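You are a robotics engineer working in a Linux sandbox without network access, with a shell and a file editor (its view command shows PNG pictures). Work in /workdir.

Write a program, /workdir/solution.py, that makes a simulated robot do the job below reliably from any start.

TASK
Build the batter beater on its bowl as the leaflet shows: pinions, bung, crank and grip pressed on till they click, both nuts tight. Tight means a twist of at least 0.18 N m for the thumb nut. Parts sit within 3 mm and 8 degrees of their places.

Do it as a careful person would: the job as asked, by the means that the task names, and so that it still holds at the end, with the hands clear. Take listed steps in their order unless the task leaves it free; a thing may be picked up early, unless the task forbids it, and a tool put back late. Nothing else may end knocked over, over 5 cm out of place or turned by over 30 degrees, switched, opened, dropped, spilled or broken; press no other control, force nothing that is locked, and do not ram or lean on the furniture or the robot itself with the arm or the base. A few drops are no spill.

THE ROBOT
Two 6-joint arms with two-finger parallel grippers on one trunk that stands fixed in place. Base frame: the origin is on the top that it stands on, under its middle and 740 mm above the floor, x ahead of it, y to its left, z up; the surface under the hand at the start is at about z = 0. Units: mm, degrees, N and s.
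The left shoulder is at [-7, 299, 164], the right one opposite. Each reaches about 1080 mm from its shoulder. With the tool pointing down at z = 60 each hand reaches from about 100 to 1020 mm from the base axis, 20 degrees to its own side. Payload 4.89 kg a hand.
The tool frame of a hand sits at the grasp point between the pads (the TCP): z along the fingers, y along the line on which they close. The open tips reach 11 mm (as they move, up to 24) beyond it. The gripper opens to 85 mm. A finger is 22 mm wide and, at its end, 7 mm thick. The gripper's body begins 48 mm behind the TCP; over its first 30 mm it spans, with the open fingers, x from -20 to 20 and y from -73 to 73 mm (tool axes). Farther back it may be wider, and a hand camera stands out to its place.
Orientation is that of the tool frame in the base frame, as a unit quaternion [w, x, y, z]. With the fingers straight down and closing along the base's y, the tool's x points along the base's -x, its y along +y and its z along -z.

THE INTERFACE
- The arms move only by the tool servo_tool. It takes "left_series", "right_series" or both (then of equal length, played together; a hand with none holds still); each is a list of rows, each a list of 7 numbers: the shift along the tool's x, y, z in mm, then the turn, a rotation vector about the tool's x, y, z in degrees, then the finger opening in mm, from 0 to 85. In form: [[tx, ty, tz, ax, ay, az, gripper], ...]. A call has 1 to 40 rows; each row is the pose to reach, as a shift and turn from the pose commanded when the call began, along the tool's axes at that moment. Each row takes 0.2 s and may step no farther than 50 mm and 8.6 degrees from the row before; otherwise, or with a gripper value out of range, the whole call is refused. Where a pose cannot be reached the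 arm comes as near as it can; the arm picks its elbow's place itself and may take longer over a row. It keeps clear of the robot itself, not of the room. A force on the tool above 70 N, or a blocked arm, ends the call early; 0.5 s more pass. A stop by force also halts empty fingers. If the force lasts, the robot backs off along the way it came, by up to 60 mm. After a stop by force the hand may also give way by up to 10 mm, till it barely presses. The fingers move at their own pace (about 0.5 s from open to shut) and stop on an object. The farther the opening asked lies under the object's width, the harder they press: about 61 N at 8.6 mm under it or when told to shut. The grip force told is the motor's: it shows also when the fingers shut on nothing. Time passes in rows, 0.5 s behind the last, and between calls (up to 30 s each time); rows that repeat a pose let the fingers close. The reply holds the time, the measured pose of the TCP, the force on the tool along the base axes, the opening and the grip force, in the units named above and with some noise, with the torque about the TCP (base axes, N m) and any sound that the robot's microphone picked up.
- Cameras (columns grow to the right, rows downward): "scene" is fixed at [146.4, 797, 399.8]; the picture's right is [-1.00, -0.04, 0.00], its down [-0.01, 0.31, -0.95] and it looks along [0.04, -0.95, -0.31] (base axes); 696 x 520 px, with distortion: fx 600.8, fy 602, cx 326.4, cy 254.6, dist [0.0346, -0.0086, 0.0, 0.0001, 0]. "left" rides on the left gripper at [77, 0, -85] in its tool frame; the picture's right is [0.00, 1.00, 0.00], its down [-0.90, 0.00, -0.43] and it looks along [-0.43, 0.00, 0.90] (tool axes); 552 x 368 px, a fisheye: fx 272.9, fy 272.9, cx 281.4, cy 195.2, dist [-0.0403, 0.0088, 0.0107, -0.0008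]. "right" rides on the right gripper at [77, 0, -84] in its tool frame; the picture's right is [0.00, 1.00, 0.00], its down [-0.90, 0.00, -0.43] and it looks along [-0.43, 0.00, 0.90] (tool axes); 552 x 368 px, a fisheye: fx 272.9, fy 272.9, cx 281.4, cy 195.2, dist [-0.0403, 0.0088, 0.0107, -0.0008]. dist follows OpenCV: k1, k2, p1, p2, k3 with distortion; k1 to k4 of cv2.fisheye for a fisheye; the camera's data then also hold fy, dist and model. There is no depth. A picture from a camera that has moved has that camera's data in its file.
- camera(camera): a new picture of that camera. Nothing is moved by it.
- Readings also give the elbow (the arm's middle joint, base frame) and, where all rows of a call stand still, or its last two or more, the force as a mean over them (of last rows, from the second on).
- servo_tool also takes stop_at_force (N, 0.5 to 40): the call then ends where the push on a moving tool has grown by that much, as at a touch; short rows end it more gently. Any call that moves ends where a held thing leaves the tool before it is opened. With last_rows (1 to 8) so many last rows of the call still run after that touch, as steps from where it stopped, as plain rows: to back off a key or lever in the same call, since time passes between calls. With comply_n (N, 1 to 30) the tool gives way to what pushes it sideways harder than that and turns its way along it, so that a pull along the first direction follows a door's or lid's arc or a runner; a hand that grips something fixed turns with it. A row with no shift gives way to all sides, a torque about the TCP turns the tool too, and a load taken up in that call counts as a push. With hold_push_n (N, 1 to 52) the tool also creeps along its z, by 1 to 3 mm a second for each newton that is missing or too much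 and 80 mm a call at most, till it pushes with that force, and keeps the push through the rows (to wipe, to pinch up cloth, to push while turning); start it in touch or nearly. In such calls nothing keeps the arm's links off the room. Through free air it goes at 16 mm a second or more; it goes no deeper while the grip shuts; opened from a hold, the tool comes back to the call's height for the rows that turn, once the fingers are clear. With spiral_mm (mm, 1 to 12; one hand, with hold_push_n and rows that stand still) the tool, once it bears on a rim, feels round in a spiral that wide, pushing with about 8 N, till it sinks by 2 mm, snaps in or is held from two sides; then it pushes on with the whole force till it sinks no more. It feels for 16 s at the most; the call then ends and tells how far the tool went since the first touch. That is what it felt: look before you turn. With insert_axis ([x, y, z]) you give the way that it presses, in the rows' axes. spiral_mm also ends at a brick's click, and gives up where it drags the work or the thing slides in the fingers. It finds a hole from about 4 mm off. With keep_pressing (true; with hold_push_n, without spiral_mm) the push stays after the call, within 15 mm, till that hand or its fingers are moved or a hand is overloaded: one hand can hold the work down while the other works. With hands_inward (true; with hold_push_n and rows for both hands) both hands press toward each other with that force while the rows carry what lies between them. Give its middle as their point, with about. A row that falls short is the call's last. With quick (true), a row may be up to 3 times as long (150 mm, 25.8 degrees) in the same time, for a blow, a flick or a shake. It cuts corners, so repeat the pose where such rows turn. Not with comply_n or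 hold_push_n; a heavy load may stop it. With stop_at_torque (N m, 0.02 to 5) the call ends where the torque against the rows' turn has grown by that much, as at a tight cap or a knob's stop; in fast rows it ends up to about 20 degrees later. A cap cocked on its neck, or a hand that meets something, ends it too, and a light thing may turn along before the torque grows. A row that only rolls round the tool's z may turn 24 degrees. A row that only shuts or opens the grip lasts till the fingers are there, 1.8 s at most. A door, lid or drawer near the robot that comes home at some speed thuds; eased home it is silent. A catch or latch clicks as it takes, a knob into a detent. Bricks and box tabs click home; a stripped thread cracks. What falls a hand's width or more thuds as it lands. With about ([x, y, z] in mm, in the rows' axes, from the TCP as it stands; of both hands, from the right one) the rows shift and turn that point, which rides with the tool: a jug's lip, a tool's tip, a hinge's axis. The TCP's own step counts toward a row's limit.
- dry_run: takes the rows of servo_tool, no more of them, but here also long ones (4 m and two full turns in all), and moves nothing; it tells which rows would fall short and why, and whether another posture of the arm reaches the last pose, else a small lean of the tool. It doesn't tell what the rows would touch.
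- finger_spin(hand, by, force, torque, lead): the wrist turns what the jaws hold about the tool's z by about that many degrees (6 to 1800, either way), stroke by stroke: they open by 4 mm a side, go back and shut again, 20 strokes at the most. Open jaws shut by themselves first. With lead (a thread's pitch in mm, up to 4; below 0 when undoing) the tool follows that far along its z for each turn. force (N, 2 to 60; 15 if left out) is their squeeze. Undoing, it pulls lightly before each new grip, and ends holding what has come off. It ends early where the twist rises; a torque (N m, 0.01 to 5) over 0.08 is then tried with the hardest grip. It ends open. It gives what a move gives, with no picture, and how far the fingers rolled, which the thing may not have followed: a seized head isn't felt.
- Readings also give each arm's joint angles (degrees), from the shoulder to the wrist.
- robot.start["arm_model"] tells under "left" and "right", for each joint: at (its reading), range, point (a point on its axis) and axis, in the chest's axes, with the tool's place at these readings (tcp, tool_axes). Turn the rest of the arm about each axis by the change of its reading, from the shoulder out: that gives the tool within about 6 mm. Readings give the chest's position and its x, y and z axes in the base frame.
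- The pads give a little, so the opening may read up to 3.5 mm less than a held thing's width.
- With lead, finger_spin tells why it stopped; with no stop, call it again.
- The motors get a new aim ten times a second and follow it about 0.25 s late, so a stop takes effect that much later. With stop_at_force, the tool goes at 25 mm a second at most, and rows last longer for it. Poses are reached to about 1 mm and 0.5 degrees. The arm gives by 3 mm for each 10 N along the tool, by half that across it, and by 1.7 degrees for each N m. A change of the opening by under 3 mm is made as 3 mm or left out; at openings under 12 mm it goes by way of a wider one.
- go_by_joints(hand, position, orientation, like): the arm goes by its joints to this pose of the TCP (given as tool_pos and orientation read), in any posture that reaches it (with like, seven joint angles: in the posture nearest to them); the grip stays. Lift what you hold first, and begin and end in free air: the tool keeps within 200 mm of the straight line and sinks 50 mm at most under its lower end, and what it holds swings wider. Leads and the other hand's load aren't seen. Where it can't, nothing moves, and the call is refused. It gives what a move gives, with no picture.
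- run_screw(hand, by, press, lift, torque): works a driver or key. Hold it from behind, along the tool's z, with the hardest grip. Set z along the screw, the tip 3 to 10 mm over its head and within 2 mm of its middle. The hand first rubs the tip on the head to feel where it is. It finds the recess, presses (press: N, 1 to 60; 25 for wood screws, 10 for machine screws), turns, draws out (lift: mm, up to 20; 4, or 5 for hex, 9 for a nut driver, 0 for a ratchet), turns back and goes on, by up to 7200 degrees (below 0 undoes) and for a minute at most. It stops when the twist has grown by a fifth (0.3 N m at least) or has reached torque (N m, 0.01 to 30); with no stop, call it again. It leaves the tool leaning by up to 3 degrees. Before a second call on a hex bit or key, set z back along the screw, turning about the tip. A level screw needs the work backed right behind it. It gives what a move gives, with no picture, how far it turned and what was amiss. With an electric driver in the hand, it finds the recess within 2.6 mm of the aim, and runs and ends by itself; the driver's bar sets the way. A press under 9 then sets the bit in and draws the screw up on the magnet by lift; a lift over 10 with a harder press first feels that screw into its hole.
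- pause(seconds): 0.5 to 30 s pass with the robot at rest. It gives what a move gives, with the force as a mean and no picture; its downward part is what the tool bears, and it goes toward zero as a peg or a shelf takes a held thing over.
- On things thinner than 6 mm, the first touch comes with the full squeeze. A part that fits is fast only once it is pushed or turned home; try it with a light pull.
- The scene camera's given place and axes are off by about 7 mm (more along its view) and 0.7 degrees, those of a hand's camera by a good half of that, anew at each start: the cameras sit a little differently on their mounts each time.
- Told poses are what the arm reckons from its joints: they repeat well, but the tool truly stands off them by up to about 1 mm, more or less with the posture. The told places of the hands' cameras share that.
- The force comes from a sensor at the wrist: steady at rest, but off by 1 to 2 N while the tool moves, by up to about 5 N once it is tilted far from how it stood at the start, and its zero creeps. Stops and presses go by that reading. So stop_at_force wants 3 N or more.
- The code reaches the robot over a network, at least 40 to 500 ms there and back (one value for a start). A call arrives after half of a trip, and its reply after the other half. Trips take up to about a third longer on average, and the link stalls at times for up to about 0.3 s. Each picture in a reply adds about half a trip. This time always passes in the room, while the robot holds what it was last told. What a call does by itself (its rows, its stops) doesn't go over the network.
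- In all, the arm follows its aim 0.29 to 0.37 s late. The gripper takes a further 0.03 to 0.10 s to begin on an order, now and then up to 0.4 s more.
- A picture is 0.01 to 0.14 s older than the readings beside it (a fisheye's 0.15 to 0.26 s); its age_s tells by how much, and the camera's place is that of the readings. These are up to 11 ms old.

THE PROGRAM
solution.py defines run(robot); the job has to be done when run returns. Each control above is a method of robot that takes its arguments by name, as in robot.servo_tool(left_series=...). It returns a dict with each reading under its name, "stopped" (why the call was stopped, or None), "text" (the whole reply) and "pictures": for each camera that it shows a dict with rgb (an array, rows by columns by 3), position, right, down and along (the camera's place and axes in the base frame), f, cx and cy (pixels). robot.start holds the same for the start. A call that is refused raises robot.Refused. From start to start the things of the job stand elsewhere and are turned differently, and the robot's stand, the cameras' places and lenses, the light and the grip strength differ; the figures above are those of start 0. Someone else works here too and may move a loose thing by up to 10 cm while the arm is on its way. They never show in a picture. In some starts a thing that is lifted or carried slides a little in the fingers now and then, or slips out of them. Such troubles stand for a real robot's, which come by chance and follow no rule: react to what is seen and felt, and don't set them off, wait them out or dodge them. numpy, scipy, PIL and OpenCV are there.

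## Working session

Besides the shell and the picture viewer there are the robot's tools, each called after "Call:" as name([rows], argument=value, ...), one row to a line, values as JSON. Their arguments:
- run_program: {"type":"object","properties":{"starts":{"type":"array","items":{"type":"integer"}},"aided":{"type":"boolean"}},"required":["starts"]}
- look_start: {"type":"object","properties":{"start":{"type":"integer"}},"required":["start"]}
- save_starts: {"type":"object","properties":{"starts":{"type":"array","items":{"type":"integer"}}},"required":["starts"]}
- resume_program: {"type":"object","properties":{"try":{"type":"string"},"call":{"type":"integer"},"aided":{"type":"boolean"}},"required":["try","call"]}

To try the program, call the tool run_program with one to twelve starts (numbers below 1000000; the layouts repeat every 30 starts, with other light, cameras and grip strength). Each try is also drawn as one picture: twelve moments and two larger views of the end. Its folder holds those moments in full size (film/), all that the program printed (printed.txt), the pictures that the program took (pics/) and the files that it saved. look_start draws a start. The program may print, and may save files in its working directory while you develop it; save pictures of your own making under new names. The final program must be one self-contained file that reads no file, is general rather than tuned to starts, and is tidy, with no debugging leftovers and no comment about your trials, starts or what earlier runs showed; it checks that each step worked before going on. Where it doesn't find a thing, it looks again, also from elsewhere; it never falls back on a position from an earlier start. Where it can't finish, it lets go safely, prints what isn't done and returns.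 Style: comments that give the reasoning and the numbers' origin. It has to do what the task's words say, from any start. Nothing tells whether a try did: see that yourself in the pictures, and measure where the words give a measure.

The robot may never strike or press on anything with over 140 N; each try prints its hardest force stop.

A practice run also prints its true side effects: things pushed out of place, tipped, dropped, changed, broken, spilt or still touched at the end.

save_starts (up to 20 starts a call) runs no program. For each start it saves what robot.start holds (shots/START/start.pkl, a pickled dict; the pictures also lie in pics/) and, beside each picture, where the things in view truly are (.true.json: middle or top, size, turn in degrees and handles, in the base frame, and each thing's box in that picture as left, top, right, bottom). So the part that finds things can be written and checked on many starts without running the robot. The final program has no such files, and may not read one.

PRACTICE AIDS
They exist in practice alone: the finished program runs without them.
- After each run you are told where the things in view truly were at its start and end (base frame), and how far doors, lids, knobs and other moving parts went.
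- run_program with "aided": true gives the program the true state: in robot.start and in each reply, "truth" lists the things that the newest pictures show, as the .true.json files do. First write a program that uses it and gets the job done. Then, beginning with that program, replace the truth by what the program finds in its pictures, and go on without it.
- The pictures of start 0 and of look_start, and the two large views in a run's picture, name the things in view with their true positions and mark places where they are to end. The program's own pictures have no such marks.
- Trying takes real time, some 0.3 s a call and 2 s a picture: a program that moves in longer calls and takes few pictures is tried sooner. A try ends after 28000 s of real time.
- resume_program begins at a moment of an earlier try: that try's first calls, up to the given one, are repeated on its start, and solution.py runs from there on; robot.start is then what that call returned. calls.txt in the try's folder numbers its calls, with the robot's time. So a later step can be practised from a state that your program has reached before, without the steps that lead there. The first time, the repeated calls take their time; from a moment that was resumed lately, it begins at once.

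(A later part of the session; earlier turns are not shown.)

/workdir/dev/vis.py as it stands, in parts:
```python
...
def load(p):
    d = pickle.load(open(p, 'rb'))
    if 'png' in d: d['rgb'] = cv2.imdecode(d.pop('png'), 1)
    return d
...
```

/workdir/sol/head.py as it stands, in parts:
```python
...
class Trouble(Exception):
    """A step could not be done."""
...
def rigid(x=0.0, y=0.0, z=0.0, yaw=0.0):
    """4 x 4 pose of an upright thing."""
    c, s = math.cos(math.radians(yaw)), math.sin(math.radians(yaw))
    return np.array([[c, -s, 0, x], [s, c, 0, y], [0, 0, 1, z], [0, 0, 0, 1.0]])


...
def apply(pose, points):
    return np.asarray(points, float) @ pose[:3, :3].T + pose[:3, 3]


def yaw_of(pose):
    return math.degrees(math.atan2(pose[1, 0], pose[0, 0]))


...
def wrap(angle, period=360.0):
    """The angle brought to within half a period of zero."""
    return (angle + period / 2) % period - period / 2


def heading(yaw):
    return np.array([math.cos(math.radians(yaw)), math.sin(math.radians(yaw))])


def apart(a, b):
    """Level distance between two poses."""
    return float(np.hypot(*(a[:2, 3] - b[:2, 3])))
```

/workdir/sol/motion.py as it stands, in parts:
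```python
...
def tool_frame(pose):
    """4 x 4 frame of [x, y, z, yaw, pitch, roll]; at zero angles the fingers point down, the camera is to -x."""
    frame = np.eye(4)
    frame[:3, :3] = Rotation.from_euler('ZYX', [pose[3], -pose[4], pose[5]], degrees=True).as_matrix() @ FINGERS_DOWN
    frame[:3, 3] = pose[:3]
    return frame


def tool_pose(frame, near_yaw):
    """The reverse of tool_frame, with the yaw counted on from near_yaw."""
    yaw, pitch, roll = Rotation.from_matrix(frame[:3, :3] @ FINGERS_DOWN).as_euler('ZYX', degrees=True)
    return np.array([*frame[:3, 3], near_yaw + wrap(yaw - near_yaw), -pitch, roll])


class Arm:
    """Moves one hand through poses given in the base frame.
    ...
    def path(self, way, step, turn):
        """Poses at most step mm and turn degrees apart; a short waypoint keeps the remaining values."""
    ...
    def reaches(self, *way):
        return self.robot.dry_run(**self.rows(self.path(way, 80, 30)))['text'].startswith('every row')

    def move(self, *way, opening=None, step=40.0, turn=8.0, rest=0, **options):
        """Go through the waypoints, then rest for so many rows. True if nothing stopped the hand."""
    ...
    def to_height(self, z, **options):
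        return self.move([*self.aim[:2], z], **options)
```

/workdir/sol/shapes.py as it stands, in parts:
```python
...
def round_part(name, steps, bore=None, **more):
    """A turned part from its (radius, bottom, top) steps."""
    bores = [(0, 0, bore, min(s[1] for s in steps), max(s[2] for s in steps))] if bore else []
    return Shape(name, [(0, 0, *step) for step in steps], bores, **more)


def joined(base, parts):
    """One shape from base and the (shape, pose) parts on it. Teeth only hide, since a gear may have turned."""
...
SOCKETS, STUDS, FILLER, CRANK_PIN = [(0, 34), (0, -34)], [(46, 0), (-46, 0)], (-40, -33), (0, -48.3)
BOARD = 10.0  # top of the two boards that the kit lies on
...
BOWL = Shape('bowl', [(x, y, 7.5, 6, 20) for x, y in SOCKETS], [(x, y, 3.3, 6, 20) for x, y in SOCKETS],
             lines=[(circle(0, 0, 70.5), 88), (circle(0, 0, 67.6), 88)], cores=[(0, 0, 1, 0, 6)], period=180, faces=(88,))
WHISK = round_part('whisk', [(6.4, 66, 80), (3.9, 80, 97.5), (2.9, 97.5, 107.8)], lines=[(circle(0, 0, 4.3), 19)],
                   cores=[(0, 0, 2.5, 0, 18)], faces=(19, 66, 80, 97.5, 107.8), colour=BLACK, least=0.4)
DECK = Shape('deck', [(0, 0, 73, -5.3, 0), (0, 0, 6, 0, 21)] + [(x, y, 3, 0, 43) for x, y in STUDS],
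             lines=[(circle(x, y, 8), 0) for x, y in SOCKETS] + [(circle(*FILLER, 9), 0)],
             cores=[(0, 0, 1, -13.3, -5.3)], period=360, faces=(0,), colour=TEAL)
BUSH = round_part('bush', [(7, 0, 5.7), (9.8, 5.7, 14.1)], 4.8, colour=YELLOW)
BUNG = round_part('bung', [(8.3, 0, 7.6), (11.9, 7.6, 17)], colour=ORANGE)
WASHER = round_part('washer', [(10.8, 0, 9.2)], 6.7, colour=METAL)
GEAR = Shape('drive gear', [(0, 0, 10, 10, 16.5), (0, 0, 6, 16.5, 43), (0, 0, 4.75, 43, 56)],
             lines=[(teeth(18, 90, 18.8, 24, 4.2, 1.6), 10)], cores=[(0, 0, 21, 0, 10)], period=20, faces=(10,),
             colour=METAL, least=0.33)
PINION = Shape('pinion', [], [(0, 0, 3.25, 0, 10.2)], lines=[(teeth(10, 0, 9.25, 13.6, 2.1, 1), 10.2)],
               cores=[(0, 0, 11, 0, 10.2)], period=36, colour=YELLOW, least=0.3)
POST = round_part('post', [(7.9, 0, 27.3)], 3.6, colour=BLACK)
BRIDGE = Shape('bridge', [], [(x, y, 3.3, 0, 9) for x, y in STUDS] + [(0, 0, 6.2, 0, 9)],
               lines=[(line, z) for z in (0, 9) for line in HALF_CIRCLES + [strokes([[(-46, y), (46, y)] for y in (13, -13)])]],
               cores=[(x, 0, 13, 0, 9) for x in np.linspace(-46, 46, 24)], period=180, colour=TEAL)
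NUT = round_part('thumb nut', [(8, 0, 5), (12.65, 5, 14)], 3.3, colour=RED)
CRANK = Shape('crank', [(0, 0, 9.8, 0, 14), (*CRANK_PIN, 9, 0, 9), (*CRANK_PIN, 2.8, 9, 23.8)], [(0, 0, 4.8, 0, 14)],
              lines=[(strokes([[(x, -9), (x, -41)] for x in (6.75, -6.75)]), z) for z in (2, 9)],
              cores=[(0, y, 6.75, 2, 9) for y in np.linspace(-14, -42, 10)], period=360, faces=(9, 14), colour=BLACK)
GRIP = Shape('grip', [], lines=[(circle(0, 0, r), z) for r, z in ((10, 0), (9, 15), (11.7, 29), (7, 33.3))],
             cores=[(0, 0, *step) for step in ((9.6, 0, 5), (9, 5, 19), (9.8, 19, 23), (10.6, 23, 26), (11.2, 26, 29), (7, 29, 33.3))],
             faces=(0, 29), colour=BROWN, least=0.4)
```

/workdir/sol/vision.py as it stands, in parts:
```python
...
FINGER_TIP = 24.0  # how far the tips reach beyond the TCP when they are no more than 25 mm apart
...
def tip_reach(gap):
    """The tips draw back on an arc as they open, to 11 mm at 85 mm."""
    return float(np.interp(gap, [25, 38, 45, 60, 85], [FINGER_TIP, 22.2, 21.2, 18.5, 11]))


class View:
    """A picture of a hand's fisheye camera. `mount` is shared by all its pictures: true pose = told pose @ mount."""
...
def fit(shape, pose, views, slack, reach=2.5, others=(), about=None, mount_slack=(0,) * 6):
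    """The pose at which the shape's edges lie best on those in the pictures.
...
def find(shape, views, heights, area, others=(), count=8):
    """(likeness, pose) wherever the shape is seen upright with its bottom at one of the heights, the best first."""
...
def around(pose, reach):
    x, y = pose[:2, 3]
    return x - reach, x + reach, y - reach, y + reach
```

```bash
cd /workdir && cat > sol/task.py <<'E'


# ---------------------------------------------------------------- the leaflet

@dataclass
class Step:
    """Putting one part on. Places and heights are in the frame of the work: the bowl's, from step 4 the deck's."""
    shape: Shape
    place: tuple
    entry: float  # height of the part's origin at which it begins to go on
    seat: float  # and at which it sits
    width: float  # of the part where the jaws take it
    tips: float  # height of the fingertips over its origin
    yaw: float = -90.0  # of the hand, chosen so that the fingers pass what is on the deck by then
    peg: Shape = None  # what it goes on, if that has play and so has to be looked for
    click: tuple = None  # to press it home: finger opening, shift away from the deck's middle, height of its top face


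DECK_HEIGHT = 93.5  # the 88 mm bowl and the deck's plate
WHISK_TIP = round_part('whisk tip', [(3.9, -9, 8.5), (2.9, 8.5, 18.8)], faces=(8.5, 18.8), least=0.25)
GEAR_SHAFT = round_part('gear shaft', [(6, 36, 51.7), (4.75, 51.7, 64.7)], faces=(51.7, 64.7), least=0.25)
GRIP_PIN = round_part('crank pin', [(9, 52.5, 61.5), (2.8, 61.5, 76.3)], faces=(61.5, 76.3), least=0.25)

ON_BOWL = [*(Step(WHISK, xy, 20, 4.5, 12.8, 67, 90) for xy in SOCKETS),
           Step(DECK, (0, 0), 125.5, DECK_HEIGHT, 12.1, 2, 180)]
ON_DECK = [*(Step(BUSH, xy, 19, -5.5, 19, 7.5, peg=WHISK_TIP) for xy in SOCKETS),
           Step(BUNG, FILLER, 0, -7, 23.5, 9, click=(0, 0, 17)),
           Step(WASHER, (0, 0), 21, 0, 21, 1.5, -125),
           Step(GEAR, (0, 0), 21, 8.7, 12.1, 20),
           *(Step(PINION, xy, 19, 8.5, 28, 2, peg=WHISK_TIP, click=(12, 3, 10.2)) for xy in SOCKETS),
           *(Step(POST, xy, 44.5, 0, 15.3, 10, -180) for xy in STUDS),
           Step(BRIDGE, (0, 0), 64.7, 27, 26, 1.5, -180),
           *(Step(NUT, xy, 44.5, 41.5, 25.2, 3) for xy in STUDS),
           Step(CRANK, (0, 0), 64.7, 52.5, 19.2, 2, peg=GEAR_SHAFT, click=(12, 0, 14)),
           Step(GRIP, CRANK_PIN, 76.3, 61, 23.6, 14, peg=GRIP_PIN, click=(0, 0, 33.3))]


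# ---------------------------------------------------------------- the hands

class Setback(Exception):
    """This attempt at a step failed; another may work."""


def raised(pose, by):
    return rigid(z=by) @ pose


def upright(pose, z):
    return rigid(*pose[:2, 3], z, yaw_of(pose))


def clearance(tool, gap, things):
    """Least level distance from the things to a hand that comes straight down to this pose."""
    tip = tip_reach(gap)
    corners = [(11, gap / 2, tip), (11, gap / 2 + 9, tip), (11, gap / 2 + 16, tip - 20), (11, gap / 2 + 32, tip - 40),
               (20, 45, -48), (20, 73, -48)]  # finger, knuckle, linkage, body
    points = [(k * x, side * y, z) for x, y, z in corners for k in (-1, 0, 1) for side in (-1, 1)]
    points = apply(tool, points + [(x, y, -65) for x in (50, 75, 100) for y in (-20, 0, 20)])  # the camera
    least = np.inf
    for shape, pose in things:
        local = apply(np.linalg.inv(pose), points)[:, None]
        gaps = np.linalg.norm(local[..., :2] - shape.solids[:, :2], axis=2) - shape.solids[:, 2]
        least = min(least, np.where(local[..., 2] < shape.solids[:, 4] + 2, gaps, np.inf).min())
    return least


class Hand(Arm):
    """An arm with its camera and with what it holds."""

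    def __init__(self, robot, hand):
        super().__init__(robot, hand)
        self.side = 1 if hand == 'left' else -1
        self.yaw = -90.0 * self.side  # the middle of the yaws at which this wrist works over the kit
        self.mount = np.eye(4)
        self.load = self.held = None  # the Step of the part in the jaws, and the part's pose in the tool frame

    def pose_of(self, frame):
        return tool_pose(frame, 1.5 * self.yaw)

    def loads(self):
        return [(self.load.shape, self.frame @ self.held)] if self.load else []

    def hang(self):
        """How far the lowest of fingers and load is under the TCP."""
        return max([FINGER_TIP] + [self.pose[2] - pose[2, 3] - shape.bottom for shape, pose in self.loads()])

    def look(self, *way, **options):
        # Two rows of rest, as the arm lags by 0.37 s and the picture by 0.26 s at most.
        self.move(*way, rest=2, **options)
        return View(self.robot.camera(camera=self.hand)['pictures'][self.hand], self.mount, self.frame, self.gap)

    def carry(self, *way, **options):
        """Move, and make sure that the part is still between the jaws."""
        went = self.move(*way, **options)
        if self.gap < self.load.width - 5:
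            name, self.load = self.load.shape.name, None
            raise Setback(f'the {name} slipped out')
        return went

    def ease(self):
        """Take the push off, so that the arm doesn't spring forward when the jaws open."""
        if self.force[2] > 3:
            self.to_height(self.pose[2] + 0.3)

    def let_go(self):
        self.ease()
        self.load = None
        self.move(opening=self.gap + 8)

    def parking_way(self):
        """From over the bowl to behind the own shoulder, where the other arm can reach across."""
        return [[x, y * self.side, z, self.yaw, 0, 0] for x, y, z in ((170, 110, 480), (100, 120, 620), (-20, 170, 680), (-130, 240, 680))]


# ---------------------------------------------------------------- the job

# Where a camera is held, in turn, to look for things: over the left board, the right board, and the top between them.
LEFT_BOARD, RIGHT_BOARD, MIDDLE = (130, 215), (130, -215), (190, 0)
BOWL_ROOM = 163.0  # x of the bowl from which the deck and the hand clear the camera mast, whose bracket ends at x = 73
WHOLE_WORK = round_part('work', [(73, -DECK_HEIGHT, DECK_HEIGHT)])


class Job:
    def __init__(self, robot):
        self.left, self.right = Hand(robot, 'left'), Hand(robot, 'right')
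        self.base, self.work = BOWL, None  # what parts are put on, and its pose
        self.built = []  # (shape, pose in the frame of the work)
        self.loose, self.survey_views = [], []  # (shape, pose) as last seen, and the pictures they were seen in
        self.to_do = ON_BOWL + ON_DECK

    # ---- getting about

    def top(self):
        """The height of the tallest thing: at first the whisks on their board."""
        tops = [self.work[2, 3] + pose[2, 3] + shape.top for shape, pose in self.built]
        return max(tops + [BOARD + WHISK.top if self.base is BOWL else DECK_HEIGHT + DECK.top])

    def route(self, hand, goal):
        """Waypoints up, across 25 mm over everything, and down to the goal."""
        high = max(self.top() + 25 + hand.hang(), goal[2])
        up = [[*hand.aim[:2], high]] if hand.aim[2] < high - 1 else []
        return up + [[*goal[:2], high, *goal[3:]]] + [goal] * int(goal[2] < high - 1)

    def look_at(self, hand, xy, z, yaw=None, **options):
        """A picture with the camera, which sits 77 mm beside the TCP, nearly over xy."""
        yaw = hand.yaw if yaw is None else yaw
        return hand.look(*self.route(hand, [*(np.add(xy, 50 * heading(yaw))), z, yaw, 0, 0]), **options)

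    # ---- finding things

    def calibrate(self, hand, deck):
        """Find how the camera sits, from pictures of the deck with the hand turned four ways."""
        views = [self.look_at(hand, deck[:2, 3], deck[2, 3] + height, hand.yaw * turn, opening=60)
                 for turn, height in ((1, 125), (1.5, 150), (2, 100), (2.35, 125))]
        deck = fit(DECK, deck, views, (5, 5, 0, 0, 0, 5), 12, mount_slack=(4, 4, 6, 0.6, 0.6, 0.6))
        if min(likeness(DECK, deck, [view]) for view in views) < DECK.least:
            hand.mount[:] = np.eye(4)
            return None
        return deck

    def prepare_camera(self, hand, height, sights):
        for xy in sights * 2:
            view = self.look_at(hand, xy, height + 210, opening=60)
            for _, deck in find(DECK, [view], [height], around(rigid(*xy), 160), count=2)[:1]:
                deck = self.calibrate(hand, deck)
                if deck is not None:
                    return deck
        raise Trouble('the deck was not found')

    def survey(self, hand, xy):
        """Look for the parts that are still to go on, round xy and from three places."""
        self.survey_views = [self.look_at(hand, np.add(xy, offset), 215, opening=60) for offset in ((55, 15), (0, -40), (-45, 15))]
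        kinds = {step.shape for step in self.to_do if (step in ON_BOWL) == (self.base is BOWL)}
        seen = [(score, shape, pose) for shape in kinds
                for score, pose in find(shape, self.survey_views, (BOARD, 0), around(rigid(*xy), 190))]
        # Where two finds overlap, the likelier one stands; the grip is wood on wood and looks a little like anything.
        self.loose = []
        for _, shape, pose in sorted(seen, key=lambda item: (item[1] is GRIP, -item[0])):
            room = sum(step.shape is shape for step in self.to_do) - sum(kind is shape for kind, _ in self.loose)
            if room and all(apart(pose, other) > 15 for _, other in self.loose) and apart(pose, self.work) > 70:
                self.loose.append((shape, pose))

    def locate(self, hand, shape):
        """Where such a part was last seen; if nowhere, the boards and the top are searched."""
        boards = [LEFT_BOARD, RIGHT_BOARD] if shape in (WHISK, DECK, BRIDGE) else [RIGHT_BOARD, LEFT_BOARD]
        for xy in [None, boards[0], MIDDLE, np.add(boards[0], (40, 0))]:
            if xy is not None:
                self.survey(hand, xy)
            for kind, pose in self.loose:
                if kind is shape:
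                    return pose
        raise Trouble(f'no {shape.name} was found')

    def model(self):
        return joined(DECK, self.built) if self.base is DECK else BOWL

    def parts_on(self):
        return [(shape, self.work @ pose) for shape, pose in self.built]

    def refit_work(self, hand, view, pose):
        """Take the pose of the work from this picture, if it shows it near the given one."""
        model, others = self.model(), hand.loads()
        pose = fit(model, upright(pose, DECK_HEIGHT * (self.base is DECK)), [view], (3, 3, 0.3, 0, 0, 1), 5, others)
        pose = max((pose @ rigid(yaw=yaw) for yaw in np.arange(-15, 16, 1.5)), key=lambda p: likeness(model, p, [view], others))
        pose = fit(model, pose, [view], (1, 1, 0.5, 0.1, 0.1, 1), 2.5, others)
        if likeness(model, pose, [view], others) < model.least:
            return False
        # The bowl looks the same when turned half round; it keeps the yaw that is nearer to the last.
        yaw = 0 if self.work is None else yaw_of(self.work)
        self.work = pose @ rigid(yaw=180 * (self.base is BOWL and abs(wrap(yaw_of(pose) - yaw)) > 90))
        return True

    def find_work(self, hand):
        """Search for the bowl, with what is on it, from high over the middle and then from either side."""
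        model, height = self.model(), DECK_HEIGHT * (self.base is DECK) + self.model().bottom
        for offset in ((0, 0), (0, 70), (0, -70), (70, 0)):
            xy = np.add(MIDDLE, offset)
            view = self.look_at(hand, xy, self.top() + 70 + hand.hang())
            for _, pose in find(model, [view], [height], around(rigid(*xy), 150), hand.loads(), 2):
                if self.refit_work(hand, view, pose):
                    return
        raise Trouble('the bowl was not found')

    def see_work(self, hand, view):
        """Bring the pose of the work up to date. False if it has moved, so that the hand isn't where it should be."""
        before = self.work
        if not self.refit_work(hand, view, before):
            self.find_work(hand)
            return False
        return apart(before, self.work) < 4 and abs(wrap(yaw_of(before) - yaw_of(self.work))) < 4

    def peg_offset(self, hand, view, peg, place):
        """How far from its place the peg stands, in the frame of the work."""
        pose = self.work @ rigid(*place, DECK_HEIGHT * (self.base is BOWL))
        others = hand.loads() + self.parts_on() * (self.base is DECK and peg is WHISK_TIP)
        seen = find(peg, [view], [pose[2, 3] + peg.bottom], around(pose, 7), others, 3)
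        return (np.linalg.inv(pose) @ seen[0][1])[:2, 3] if seen else np.zeros(2)

    # ---- taking a part

    def grasp_frame(self, step, pose, yaw, pitch):
        """The tool frame that has the fingertips round the part, at the allowed yaw that is nearest to the given one."""
        if step.shape.period:
            yaw += wrap(yaw_of(pose) + step.yaw - yaw, step.shape.period)
        return tool_frame([*pose[:2, 3], pose[2, 3] + step.tips, yaw, pitch, 0]) @ rigid(z=-FINGER_TIP)

    def choose_grasp(self, hand, step, pose):
        """(yaw, pitch) that the arm reaches and that clears the neighbours; upright, unless the other arm's foot is in the way."""
        things = [(shape, place) for shape, place in self.loose if place is not pose]
        things.append((WHOLE_WORK, upright(self.work, DECK_HEIGHT if self.base is DECK else 0)))
        options = []
        for pitch in (0, 5, -5, 10, -10):
            for turn in (1, 1.5, 2, 0.65, 2.35):
                frame = self.grasp_frame(step, pose, hand.yaw * turn, pitch)
                options.append((min(clearance(frame, step.width + 16, things), 3), frame))
        for room, frame in sorted(options, key=lambda option: -option[0]):
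            goal = hand.pose_of(frame)
            if room > -2 and hand.reaches(*self.route(hand, goal)):
                return goal[3], goal[4]
        raise Setback(f'the {step.shape.name} could not be reached')

    def take(self, hand, step):
        shape = step.shape
        pose = self.locate(hand, shape)
        yaw, pitch = self.choose_grasp(hand, step, pose)
        self.loose = [item for item in self.loose if item[1] is not pose]

        def goal(over):
            return hand.pose_of(raised(self.grasp_frame(step, pose, yaw, pitch), over))

        turns_by = 3 * bool(shape.period)
        views = [hand.look(*self.route(hand, goal(70)), opening=step.width + 16)]
        seen = find(shape, views, [pose[2, 3] + shape.bottom], around(pose, 5), count=3)
        if not seen:
            self.loose = []
            raise Setback(f'the {shape.name} was no longer there')
        pose = seen[0][1]
        if not (hand.move(goal(55), goal(30), step=25, stop_at_force=6) and hand.move(goal(0), step=5, stop_at_force=5)):
            self.loose = []
            raise Setback(f'the fingers met something on their way to the {shape.name}')
        # Seen from two heights, the part's height comes out as well, and so its place along the fingers' width.
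        views.append(hand.look())
        pose = fit(shape, pose, views, (1, 1, 1, 0.2, 0.2, turns_by), 3.5)
        if likeness(shape, pose, views[1:]) < 0.6 * shape.least:
            self.loose = []
            raise Setback(f'the {shape.name} was not between the fingers')
        if np.linalg.norm(goal(0)[:3] - hand.pose[:3]) > 0.8:
            hand.move(goal(0))
        hand.move(opening=0)
        if abs(hand.gap - step.width) > 3:
            hand.move(opening=step.width + 16)
            self.loose = []
            raise Setback(f'the jaws shut to {hand.gap:.1f} mm on the {shape.name}')
        # Of the part's like turns, the one is kept that puts the hand at step.yaw over the work.
        extra = hand.pose[3] - step.yaw - yaw_of(pose)
        pose = pose @ rigid(yaw=extra - (wrap(extra, shape.period) if shape.period else 0))
        hand.load, hand.held = step, np.linalg.inv(hand.frame) @ pose
        hand.held[1, 3] = 0  # the jaws centre it
        hand.carry([*hand.aim[:2], hand.aim[2] + 25], step=10)
        self.refit_load(hand, hand.look())

    def refit_load(self, hand, view):
        """Bring the pose of the part in the jaws up to date: it may have slid down or swung between the pads."""
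        shape = hand.load.shape
        pads = view.tool @ rigid(z=FINGER_TIP - 5)
        slack = (0.2, 0.3, 1, 0.3, 0.7, 1.5 * bool(shape.period))
        start = view.tool @ hand.held
        poses = [fit(shape, raised(start, -slide), [view], slack, about=pads) for slide in (0, 2.5, 5, 7.5)]
        scores = [likeness(shape, pose, [view]) - 0.05 * bool(i) for i, pose in enumerate(poses)]
        hand.held = np.linalg.inv(view.tool) @ poses[int(np.argmax(scores))]

    # ---- putting it on

    def tool_for(self, hand, place, z):
        """The hand's pose that has its part at this place and height on the work."""
        return hand.pose_of(self.work @ raised(place, z) @ np.linalg.inv(hand.held))

    def height_of_load(self, hand):
        return (np.linalg.inv(self.work) @ hand.frame @ hand.held)[2, 3]

    def mesh_yaw(self, hand, view):
        """The pinion's yaw that meshes with the drive gear as it stands: 18 teeth against 10."""
        pose = self.work @ next(pose for shape, pose in self.built if shape is GEAR)
        pose = max((pose @ rigid(yaw=yaw) for yaw in range(-10, 10, 2)), key=lambda p: likeness(GEAR, p, [view], hand.loads()))
        pose = fit(GEAR, pose, [view], (0.3, 0.3, 0.3, 0, 0, 2), others=hand.loads())
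        return -1.8 * wrap(yaw_of(pose) - yaw_of(self.work), GEAR.period)

    def approach(self, hand, step):
        """Bring the part to 4 mm over its entry. Gives its place, and its place for entering."""
        place = rigid(*step.place)
        for _ in range(4):
            over = self.tool_for(hand, place, self.top() + 25 - step.shape.bottom - self.work[2, 3])
            hand.carry(*self.route(hand, over))
            view = hand.look()
            self.refit_load(hand, view)
            if not self.see_work(hand, view):
                continue
            place = rigid(*step.place, 0, self.mesh_yaw(hand, view) if step.shape is PINION else 0)
            entry = rigid(*self.peg_offset(hand, view, step.peg, step.place)) @ place if step.peg else place
            hand.carry(self.tool_for(hand, entry, step.entry + 16), step=25)
            hand.carry(self.tool_for(hand, entry, step.entry + 5), step=5, stop_at_force=5)
            view = hand.look()
            self.refit_load(hand, view)
            if self.see_work(hand, view):
                return (place if step.shape is BUSH else entry), entry
        raise Setback('the work did not stand still')

    def approach_with_deck(self, hand, step, tips):
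        """The deck hides the bowl from above, so the bowl is checked from the side, on the way there."""
        before = self.work
        aside = self.tool_for(hand, rigid(), self.top() + 40) + [0, 170, 0, 0, 0, 0]
        hand.carry(*self.route(hand, aside))
        view = hand.look()
        self.refit_load(hand, view)
        if self.see_work(hand, view) and apart(before, self.work) < 1.5:
            self.work = before
        entry = rigid(*tips)
        hand.carry(*self.route(hand, self.tool_for(hand, entry, step.entry + 15)))
        self.refit_load(hand, hand.look())
        return rigid(), entry

    def insert(self, hand, step, place, entry):
        """Lower the part till it sits. Where it lands on a rim, it is lifted and set down a little to the side:
        rubbing it about would drag the light bowl along."""
        rings = [(0, 0)] + [r * heading(a + 45 * i) for i, r in enumerate((0.7, 1.4)) for a in (0, 180, 90, 270)]
        height = step.entry + 1
        for offset in rings:
            shift = rigid(*offset)
            hand.carry(self.tool_for(hand, shift @ entry, height + 2.5), step=5)
            # A leaning whisk is first caught by its tip and then led upright.
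            way = [self.tool_for(hand, shift @ entry, step.entry - 4)] if height > step.entry - 4 > step.seat else []
            way += [self.tool_for(hand, shift @ place, (step.entry + step.seat) / 2 - 2)] if height > step.entry - 4 > step.seat + 6 else []
            hand.carry(*way, self.tool_for(hand, shift @ place, step.seat - 2.5), step=2, stop_at_force=4)
            height = self.height_of_load(hand)
            if height < step.seat + min(3, 0.6 * (step.entry - step.seat)):
                return
            if height < step.entry - 4:
                entry = place
        raise Setback(f'the {step.shape.name} did not go on')

    def check_seat(self, hand, step, place):
        """Draw back and see the part on its seat. Gives its pose in the frame of the work."""
        shape, seat = step.shape, raised(place, step.seat)
        high = max(self.top(), self.work[2, 3] + step.seat + shape.top) + 25 + FINGER_TIP
        hand.move([*hand.aim[:2], hand.aim[2] + 15], step=8)
        yaw = hand.aim[3]
        view = hand.look([*hand.aim[:2], high], [*(hand.aim[:2] + 25 * heading(yaw)), high + 10, yaw, 0, 0])
        if shape is DECK:
            self.base, self.built, seat = DECK, [], np.eye(4)
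            self.see_work(hand, view)
            return seat
        self.built.append((shape, seat))
        self.see_work(hand, view)
        others = self.parts_on()[:-1]
        lean = 3 * (shape is WHISK)
        pose = fit(shape, self.work @ seat, [view], (0.5, 0.5, 1.5, lean, lean, 3 * bool(shape.period)), 5 if lean else 3.5, others)
        if likeness(shape, pose, [view], others) < 0.6 * shape.least:
            self.built.pop()
            raise Setback(f'the {shape.name} was not seen on its seat')
        return np.linalg.inv(self.work) @ pose

    def press(self, hand, step, place):
        """Press the part home with the fingertips; in the jaws it would slide before it clicks."""
        opening, outward, top = step.click
        xy = place[:2, 3] * (1 + outward / max(np.linalg.norm(place[:2, 3]), 1))
        x, y, z = apply(self.work, [*xy, step.seat + top + FINGER_TIP])
        hand.move(*self.route(hand, [x, y, z + 12, yaw_of(self.work) + step.yaw, 0, 0]), opening=opening, step=25)
        hand.move([x, y, z + 8])
        hand.move([x, y, z - 3], step=2, stop_at_force=4)
        for force in (15, 25, 35, 45, 52):  # push fits take 5 to 45 N
            hand.move(rest=4, hold_push_n=force)
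            if 'snap' in hand.sounds:
                break
        hand.to_height(hand.pose[2] + 5, step=10)

    def tighten(self, hand, step, place):
        """Run the nut down in strokes of the wrist and tighten it, pressing the work down so that it doesn't turn along."""
        x, y, z = apply(self.work, [*place[:2, 3], step.seat + step.tips + FINGER_TIP])
        first, last, opening = -55, -222, step.width + 8  # the wrist's free range over the deck
        hand.move(*self.route(hand, [x, y, z + 25, first, 0, 0]), opening=opening)
        hand.move([x, y, z], step=5, stop_at_force=5)
        for stroke in range(18):
            hand.move(opening=0)
            if abs(hand.gap - step.width) > 3:
                raise Trouble('the thumb nut was not between the jaws')
            # Lightly at first, so that the thread takes; the nut has sat down when the twist rises.
            hand.move([*hand.aim[:3], last], turn=20, hold_push_n=6 if stroke < 2 else 14, stop_at_torque=0.1)
            seated = bool(hand.stopped)
            z = hand.pose[2]
            hand.move([x, y, z + 0.3, hand.aim[3], 0, 0])
            hand.move(opening=opening)
            hand.move([*hand.aim[:3], first], turn=20)
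            hand.move([x, y, z + 0.3, first, 0, 0])
            if seated:
                break
        hand.move(opening=0)
        hand.move(rest=4, hold_push_n=26)
        for _ in range(15):
            # The twist grows by about 0.01 N m a degree; 0.26 leaves 0.18 with the reading's scatter of 0.03 to spare.
            hand.move([*hand.aim[:3], hand.aim[3] - 3], turn=1.5, rest=2, hold_push_n=26)
            if hand.moment[2] > 0.26:
                break
        twist_reached = hand.moment[2]
        hand.let_go()
        if twist_reached < 0.21:
            raise Trouble('a thumb nut did not come tight')

    def make_room(self, hand):
        """Draw the bowl forward, away from the mast, with the shut fingers on the inside of its front wall."""
        for _ in range(3):
            self.see_work(hand, self.look_at(hand, self.work[:2, 3], 190))
            x, y = self.work[:2, 3]
            if x > BOWL_ROOM - 5:
                return
            # With their tips at z = 72 the fingers meet the wall 58.4 mm from the bowl's axis.
            hand.move(*self.route(hand, [x + 45, y, 130, 90, 0, 0]), opening=0)
            if hand.to_height(72 + FINGER_TIP, step=5, stop_at_force=5):
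                hand.move([BOWL_ROOM + 58.4, y], step=4, stop_at_force=10)
                hand.move([hand.aim[0] - 10, y], step=10)

    def fit_part(self, hand, step):
        """One step of the leaflet."""
        tips = None
        if step.shape is DECK:
            view = self.look_at(hand, self.work[:2, 3] - 50 * heading(yaw_of(self.work) + step.yaw), 190, yaw_of(self.work) + step.yaw, opening=60)
            self.see_work(hand, view)
            tips = np.mean([self.peg_offset(hand, view, WHISK_TIP, xy) for xy in SOCKETS], 0)
        if not hand.load:
            self.take(hand, step)
        place, entry = self.approach(hand, step) if tips is None else self.approach_with_deck(hand, step, tips)
        hand.sounds.clear()
        self.insert(hand, step, place, entry)
        hand.let_go()
        self.check_seat(hand, step, place)
        if step.click and 'snap' not in hand.sounds:
            self.press(hand, step, place)
            if 'snap' not in hand.sounds:
                raise Trouble(f'the {step.shape.name} did not click')
        if step.shape is NUT:
            self.tighten(hand, step, place)
            self.built[-1] = NUT, raised(place, 36)

    def do(self, hand, steps):
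        for step in steps:
            for attempt in range(5):
                try:
                    self.fit_part(hand, step)
                    break
                except Setback as setback:
                    print(f'Trying again: {setback}.')
            else:
                raise Trouble(f'the {step.shape.name} could not be put on')
            self.to_do = self.to_do[1:]

    def build(self):
        """The right arm does what lies on the left board and the left arm the rest, since neither can fold to reach
        in front of its own shoulder."""
        left, right = self.left, self.right
        for hand in (left, right):
            hand.to_height(max(360, hand.aim[2]))
        left.move([330, 150, 380, -45, 0, 0], [260, 180, 400, -60], *left.parking_way())
        right.move([330, -400, 380, 20, 0, 0], [260, -180, 340, 60], [200, 0, 260, 90])
        self.prepare_camera(right, BOARD, [(90, 215), (150, 290), (150, 140)])
        self.find_work(right)
        self.make_room(right)
        self.do(right, ON_BOWL)
        right.move(*self.route(right, [170, -60, 260, 90, 0, 0]), *right.parking_way())
        left.move(*left.parking_way()[-2::-1], [200, 0, 320])
        self.work = self.prepare_camera(left, DECK_HEIGHT + DECK.bottom, [self.work[:2, 3], MIDDLE])
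        self.loose = []
        self.do(left, ON_DECK)
        self.look_at(left, self.work[:2, 3], 300, opening=60)


def run(robot):
    job = Job(robot)
    try:
        job.build()
    except (Trouble, robot.Refused) as trouble:
        print(f'Stopped: {trouble}. Not done:', ', '.join(step.shape.name for step in job.to_do))
    else:
        print('The batter beater is built.')
E
cat > dev/log.py <<'E'


# ---- development only
import pickle as _pickle, traceback as _tb, builtins as _b
_LOG = open('log.txt', 'w', buffering=1)
def _log(*a): _b.print(*a, file=_LOG)
def print(*a): _b.print(f"[{_STATE['t']:.0f}s #{_STATE['n']} p{_STATE['pics']}]", *a); _log('PRINT', *a)
def _six(T): return np.round(np.r_[T[:3, 3], Rotation.from_matrix(T[:3, :3]).as_euler('xyz', degrees=True)], 2).tolist()
_move = Arm.move
def _logged(self, *way, **kw):
    ok = _move(self, *way, **kw)
    goal = np.r_[way[-1], [np.nan]*(6-len(way[-1]))] if way else np.full(6, np.nan)
    err = [round(float(e), 1) for e in self.pose-goal if e == e]
    opts = {k: round(v, 2) for k, v in kw.items() if k not in ('step', 'turn', 'rest')}
    _log(f"  {self.hand[0]} {_STATE['t']:.0f}s #{_STATE['n']}", np.round(self.pose, 1).tolist(), 'err', err, 'F', self.force.tolist(), 'Mz', self.moment[2], 'gap', self.gap, _STATE['gf'].get(self.hand), opts or '', _STATE['extra'] or '', ('STOP ' + str(self.stopped)[:60]) if self.stopped else '')
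    return ok
Arm.move = _logged
_STATE = dict(t=0, n=0, pics=0, gf={}, extra=None, truth=None, tool={}, gap={}, job=None)
class _Spy:
    def __init__(self, robot): self._r = robot
    def __getattr__(self, name):
        f = getattr(self._r, name)
        if name not in ('servo_tool', 'camera', 'dry_run', 'pause', 'finger_spin', 'go_by_joints'): return f
        def call(**kw):
            rep = f(**kw); _STATE['n'] += 1
            if 'time_s' in rep: _STATE['t'] = rep['time_s']
            if name == 'dry_run': _log('  dry', rep['text'][:90])
            if 'left_gripper_force' in rep and name != 'camera':
                for h in ('left', 'right'):
                    _STATE['gf'][h] = rep[h+'_gripper_force']; _STATE['tool'][h] = rep[h+'_tool_pos'], rep[h+'_orientation']; _STATE['gap'][h] = rep[h+'_finger_gap']
                skip = ('text', 'pictures', 'truth', 'chest axes', 'chest position', 'stopped')
                _STATE['extra'] = {k[:40]: ('force' if isinstance(v, str) and 'changed by as much' in v else str(v)[:80]) for k, v in rep.items() if k not in skip and not k.startswith(('left_', 'right_', 'time')) and 'allow a turn' not in k}
            if name == 'camera':
                h = kw['camera']; d = dict(rep['pictures'][h]); t = rep.get('truth')
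                _STATE['truth'] = d['truth'] = (t['things'] if isinstance(t, dict) else t) or []
                d['tool'] = _STATE['tool'].get(h); d['gap'] = _STATE['gap'].get(h); d['hand'] = h; d['call'] = _STATE['n']
                j = _STATE['job']
                if j:
                    H = getattr(j, h); d['mount'] = H.mount.copy(); d['work'] = j.work; d['held'] = H.held if H.load else None; d['load'] = H.load and H.load.shape.name
                    d['built'] = [(s.name, p) for s, p in j.built]; d['base'] = j.base.name; d['todo'] = len(j.to_do); d['mounts'] = j.left.mount.copy(), j.right.mount.copy()
                d['png'] = cv2.imencode('.png', d.pop('rgb'))[1]
                _pickle.dump(d, open(f"p{_STATE['pics']:03d}.pkl", 'wb')); _log(f"  pic p{_STATE['pics']:03d} #{_STATE['n']}"); _STATE['pics'] += 1
            return rep
        return call
def _wrap(cls, name, before=None, after=None):
    f = getattr(cls, name)
    def g(self, *a, **k):
        if before: _log(before(self, *a, **k))
        r = f(self, *a, **k)
        if after: _log(after(self, r, *a, **k))
        return r
    setattr(cls, name, g)
_like = likeness
def likeness(shape, pose, views, others=()):
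    _STATE['like'] = r = _like(shape, pose, views, others); return r
def _tr(name): return [(t['centre'], t['yaw'], t['tilt']) for t in _STATE['truth'] or [] if name in t['name']]
_init = Job.__init__
def _ji(self, robot): _init(self, robot); _STATE['job'] = self
Job.__init__ = _ji
_wrap(Job, 'fit_part', lambda s, h, st: f'==== {st.shape.name} {st.place} t={_STATE["t"]:.0f} #{_STATE["n"]}')
for _n in ('take', 'approach', 'press', 'tighten', 'make_room', 'find_work'): _wrap(Job, _n, lambda *a, _n=_n, **k: f'-- {_n}')
_wrap(Job, 'insert', lambda *a: '-- insert', lambda s, r, h, st, *a: f'* inserted {st.shape.name} height {s.height_of_load(h):.1f} seat {st.seat}')
_wrap(Job, 'calibrate', None, lambda s, r, h, d: f'* calibrated {_six(h.mount)} deck {r is not None and _six(r)} {_tr("deck")}')
_wrap(Job, 'survey', None, lambda s, r, *a: '* survey ' + ' | '.join(f'{k.name} {np.round(p[:3,3],1).tolist()} {yaw_of(p):.0f} {_like(k, p, s.survey_views):.2f}' for k, p in s.loose))
_wrap(Job, 'refit_work', None, lambda s, r, *a: f'* work {r} {s.work is not None and _six(s.work)} like {_STATE["like"]:.2f} {_tr("deck" if s.base is DECK else "bowl")}')
_wrap(Job, 'refit_load', None, lambda s, r, h, v: f'* held {_six(np.diag([1., -1, -1, 1]) @ h.held)} like {_like(h.load.shape, v.tool @ h.held, [v]):.2f}')
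_wrap(Job, 'peg_offset', None, lambda s, r, *a: f'* peg {np.round(r, 2)} like {_STATE["like"]:.2f}')
_wrap(Job, 'mesh_yaw', None, lambda s, r, *a: f'* mesh {r:.1f}')
_wrap(Job, 'choose_grasp', None, lambda s, r, *a: f'* grasp {np.round(r, 1)}')
_wrap(Job, 'check_seat', None, lambda s, r, h, st, pl: f'* seat {st.shape.name} {_six(r)} like {_STATE["like"]:.2f} {_tr(st.shape.name.split()[-1])}')
_run = run
def run(robot):
    try: _run(_Spy(robot))
    except Exception: _log(_tb.format_exc()); _b.print(_tb.format_exc()[-600:])
E
cat > mk.sh <<'E'
#!/bin/sh
cd /workdir; cat sol/head.py sol/motion.py sol/shapes.py sol/vision.py sol/task.py dev/log.py $1 > solution.py; python -m py_compile solution.py && python -m pyflakes solution.py 2>/dev/null; true
E
chmod +x mk.sh; ./mk.sh; python -c "
import sys; sys.path.insert(0,'/workdir'); import os; os.chdir('/tmp'); import solution as s
m=s.joined(s.DECK,[(st.shape,s.raised(s.rigid(*st.place),st.seat)) for st in s.ON_DECK]); print(m.top,m.bottom,m.faces,len(m.points))"
```

```text
94.3 -13.3 (0,) 2814
```

Call:
run_program(starts=[16], aided=true)

```text
start 16: the program ran to its end; ended at 779 s after 476 calls; force stops 0; side effects: none; picture: runs/021_start16/film.png
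truly, at the start (base frame, mm): whisking bowl middle [155.0, -20.0, 44.0], turned -75.0 degrees; wire whisk head middle [192.0, 245.0, 64.0], turned -90.0 degrees; wire whisk head middle [192.0, 155.0, 64.0], turned -90.0 degrees; gear deck middle [52.0, 200.0, 39.0], turned -90.0 degrees; beater bush middle [5.0, -164.0, 17.0], turned -90.0 degrees; bridge post middle [121.0, -164.0, 24.0], turned -90.0 degrees; beater bush middle [5.0, -230.0, 17.0], turned -90.0 degrees; bridge post middle [121.0, -230.0, 24.0], turned -90.0 degrees; gear washer middle [121.0, -296.0, 15.0], turned -90.0 degrees; drive gear middle [188.0, -168.0, 38.0], turned -90.0 degrees; gear bridge middle [262.0, 200.0, 15.0], turned 0.0 degrees; small pinion middle [63.0, -164.0, 15.0], turned -90.0 degrees; thumb nut middle [5.0, -296.0, 17.0], turned -90.0 degrees; small pinion middle [63.0, -230.0, 15.0], turned -90.0 degrees; thumb nut middle [63.0, -296.0, 17.0], turned -90.0 degrees; beater crank middle [258.0, -204.0, 22.0], turned -90.0 degrees
truly, at the end (base frame, mm): whisking bowl middle [168.0, -20.0, 44.0], turned -75.0 degrees; wire whisk head middle [159.0, 13.0, 59.0], turned -71.0 degrees; gear deck middle [168.0, -20.0, 109.0], turned -74.0 degrees; beater bush middle [159.0, 12.0, 95.0], turned -7.0 degrees; bridge post middle [212.0, -8.0, 107.0], turned 156.0 degrees; bridge post middle [124.0, -33.0, 107.0], turned -166.0 degrees; drive gear middle [168.0, -20.0, 130.0], turned -34.0 degrees; gear bridge middle [168.0, -20.0, 125.0], turned -74.0 degrees; small pinion middle [159.0, 13.0, 107.0], turned 32.0 degrees; thumb nut middle [5.0, -296.0, 17.0], turned -90.0 degrees; small pinion middle [177.0, -53.0, 107.0], turned -77.0 degrees; thumb nut middle [63.0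, -296.0, 17.0], turned -90.0 degrees; beater crank middle [258.0, -204.0, 22.0], turned -90.0 degrees; crank grip middle [185.0, -238.0, 27.0], turned -90.0 degrees; filler bung middle [139.0, -63.0, 96.0], turned -56.0 degrees; parts board middle [130.0, 190.0, 11.0], turned -90.0 degrees
[469s #288 p71] Trying again: the pinion was not between the fingers.
[744s #458 p106] Trying again: the bridge slipped out.
[778s #476 p115] Stopped: no bridge was found. Not done: bridge, thumb nut, thumb nut, crank, grip
```

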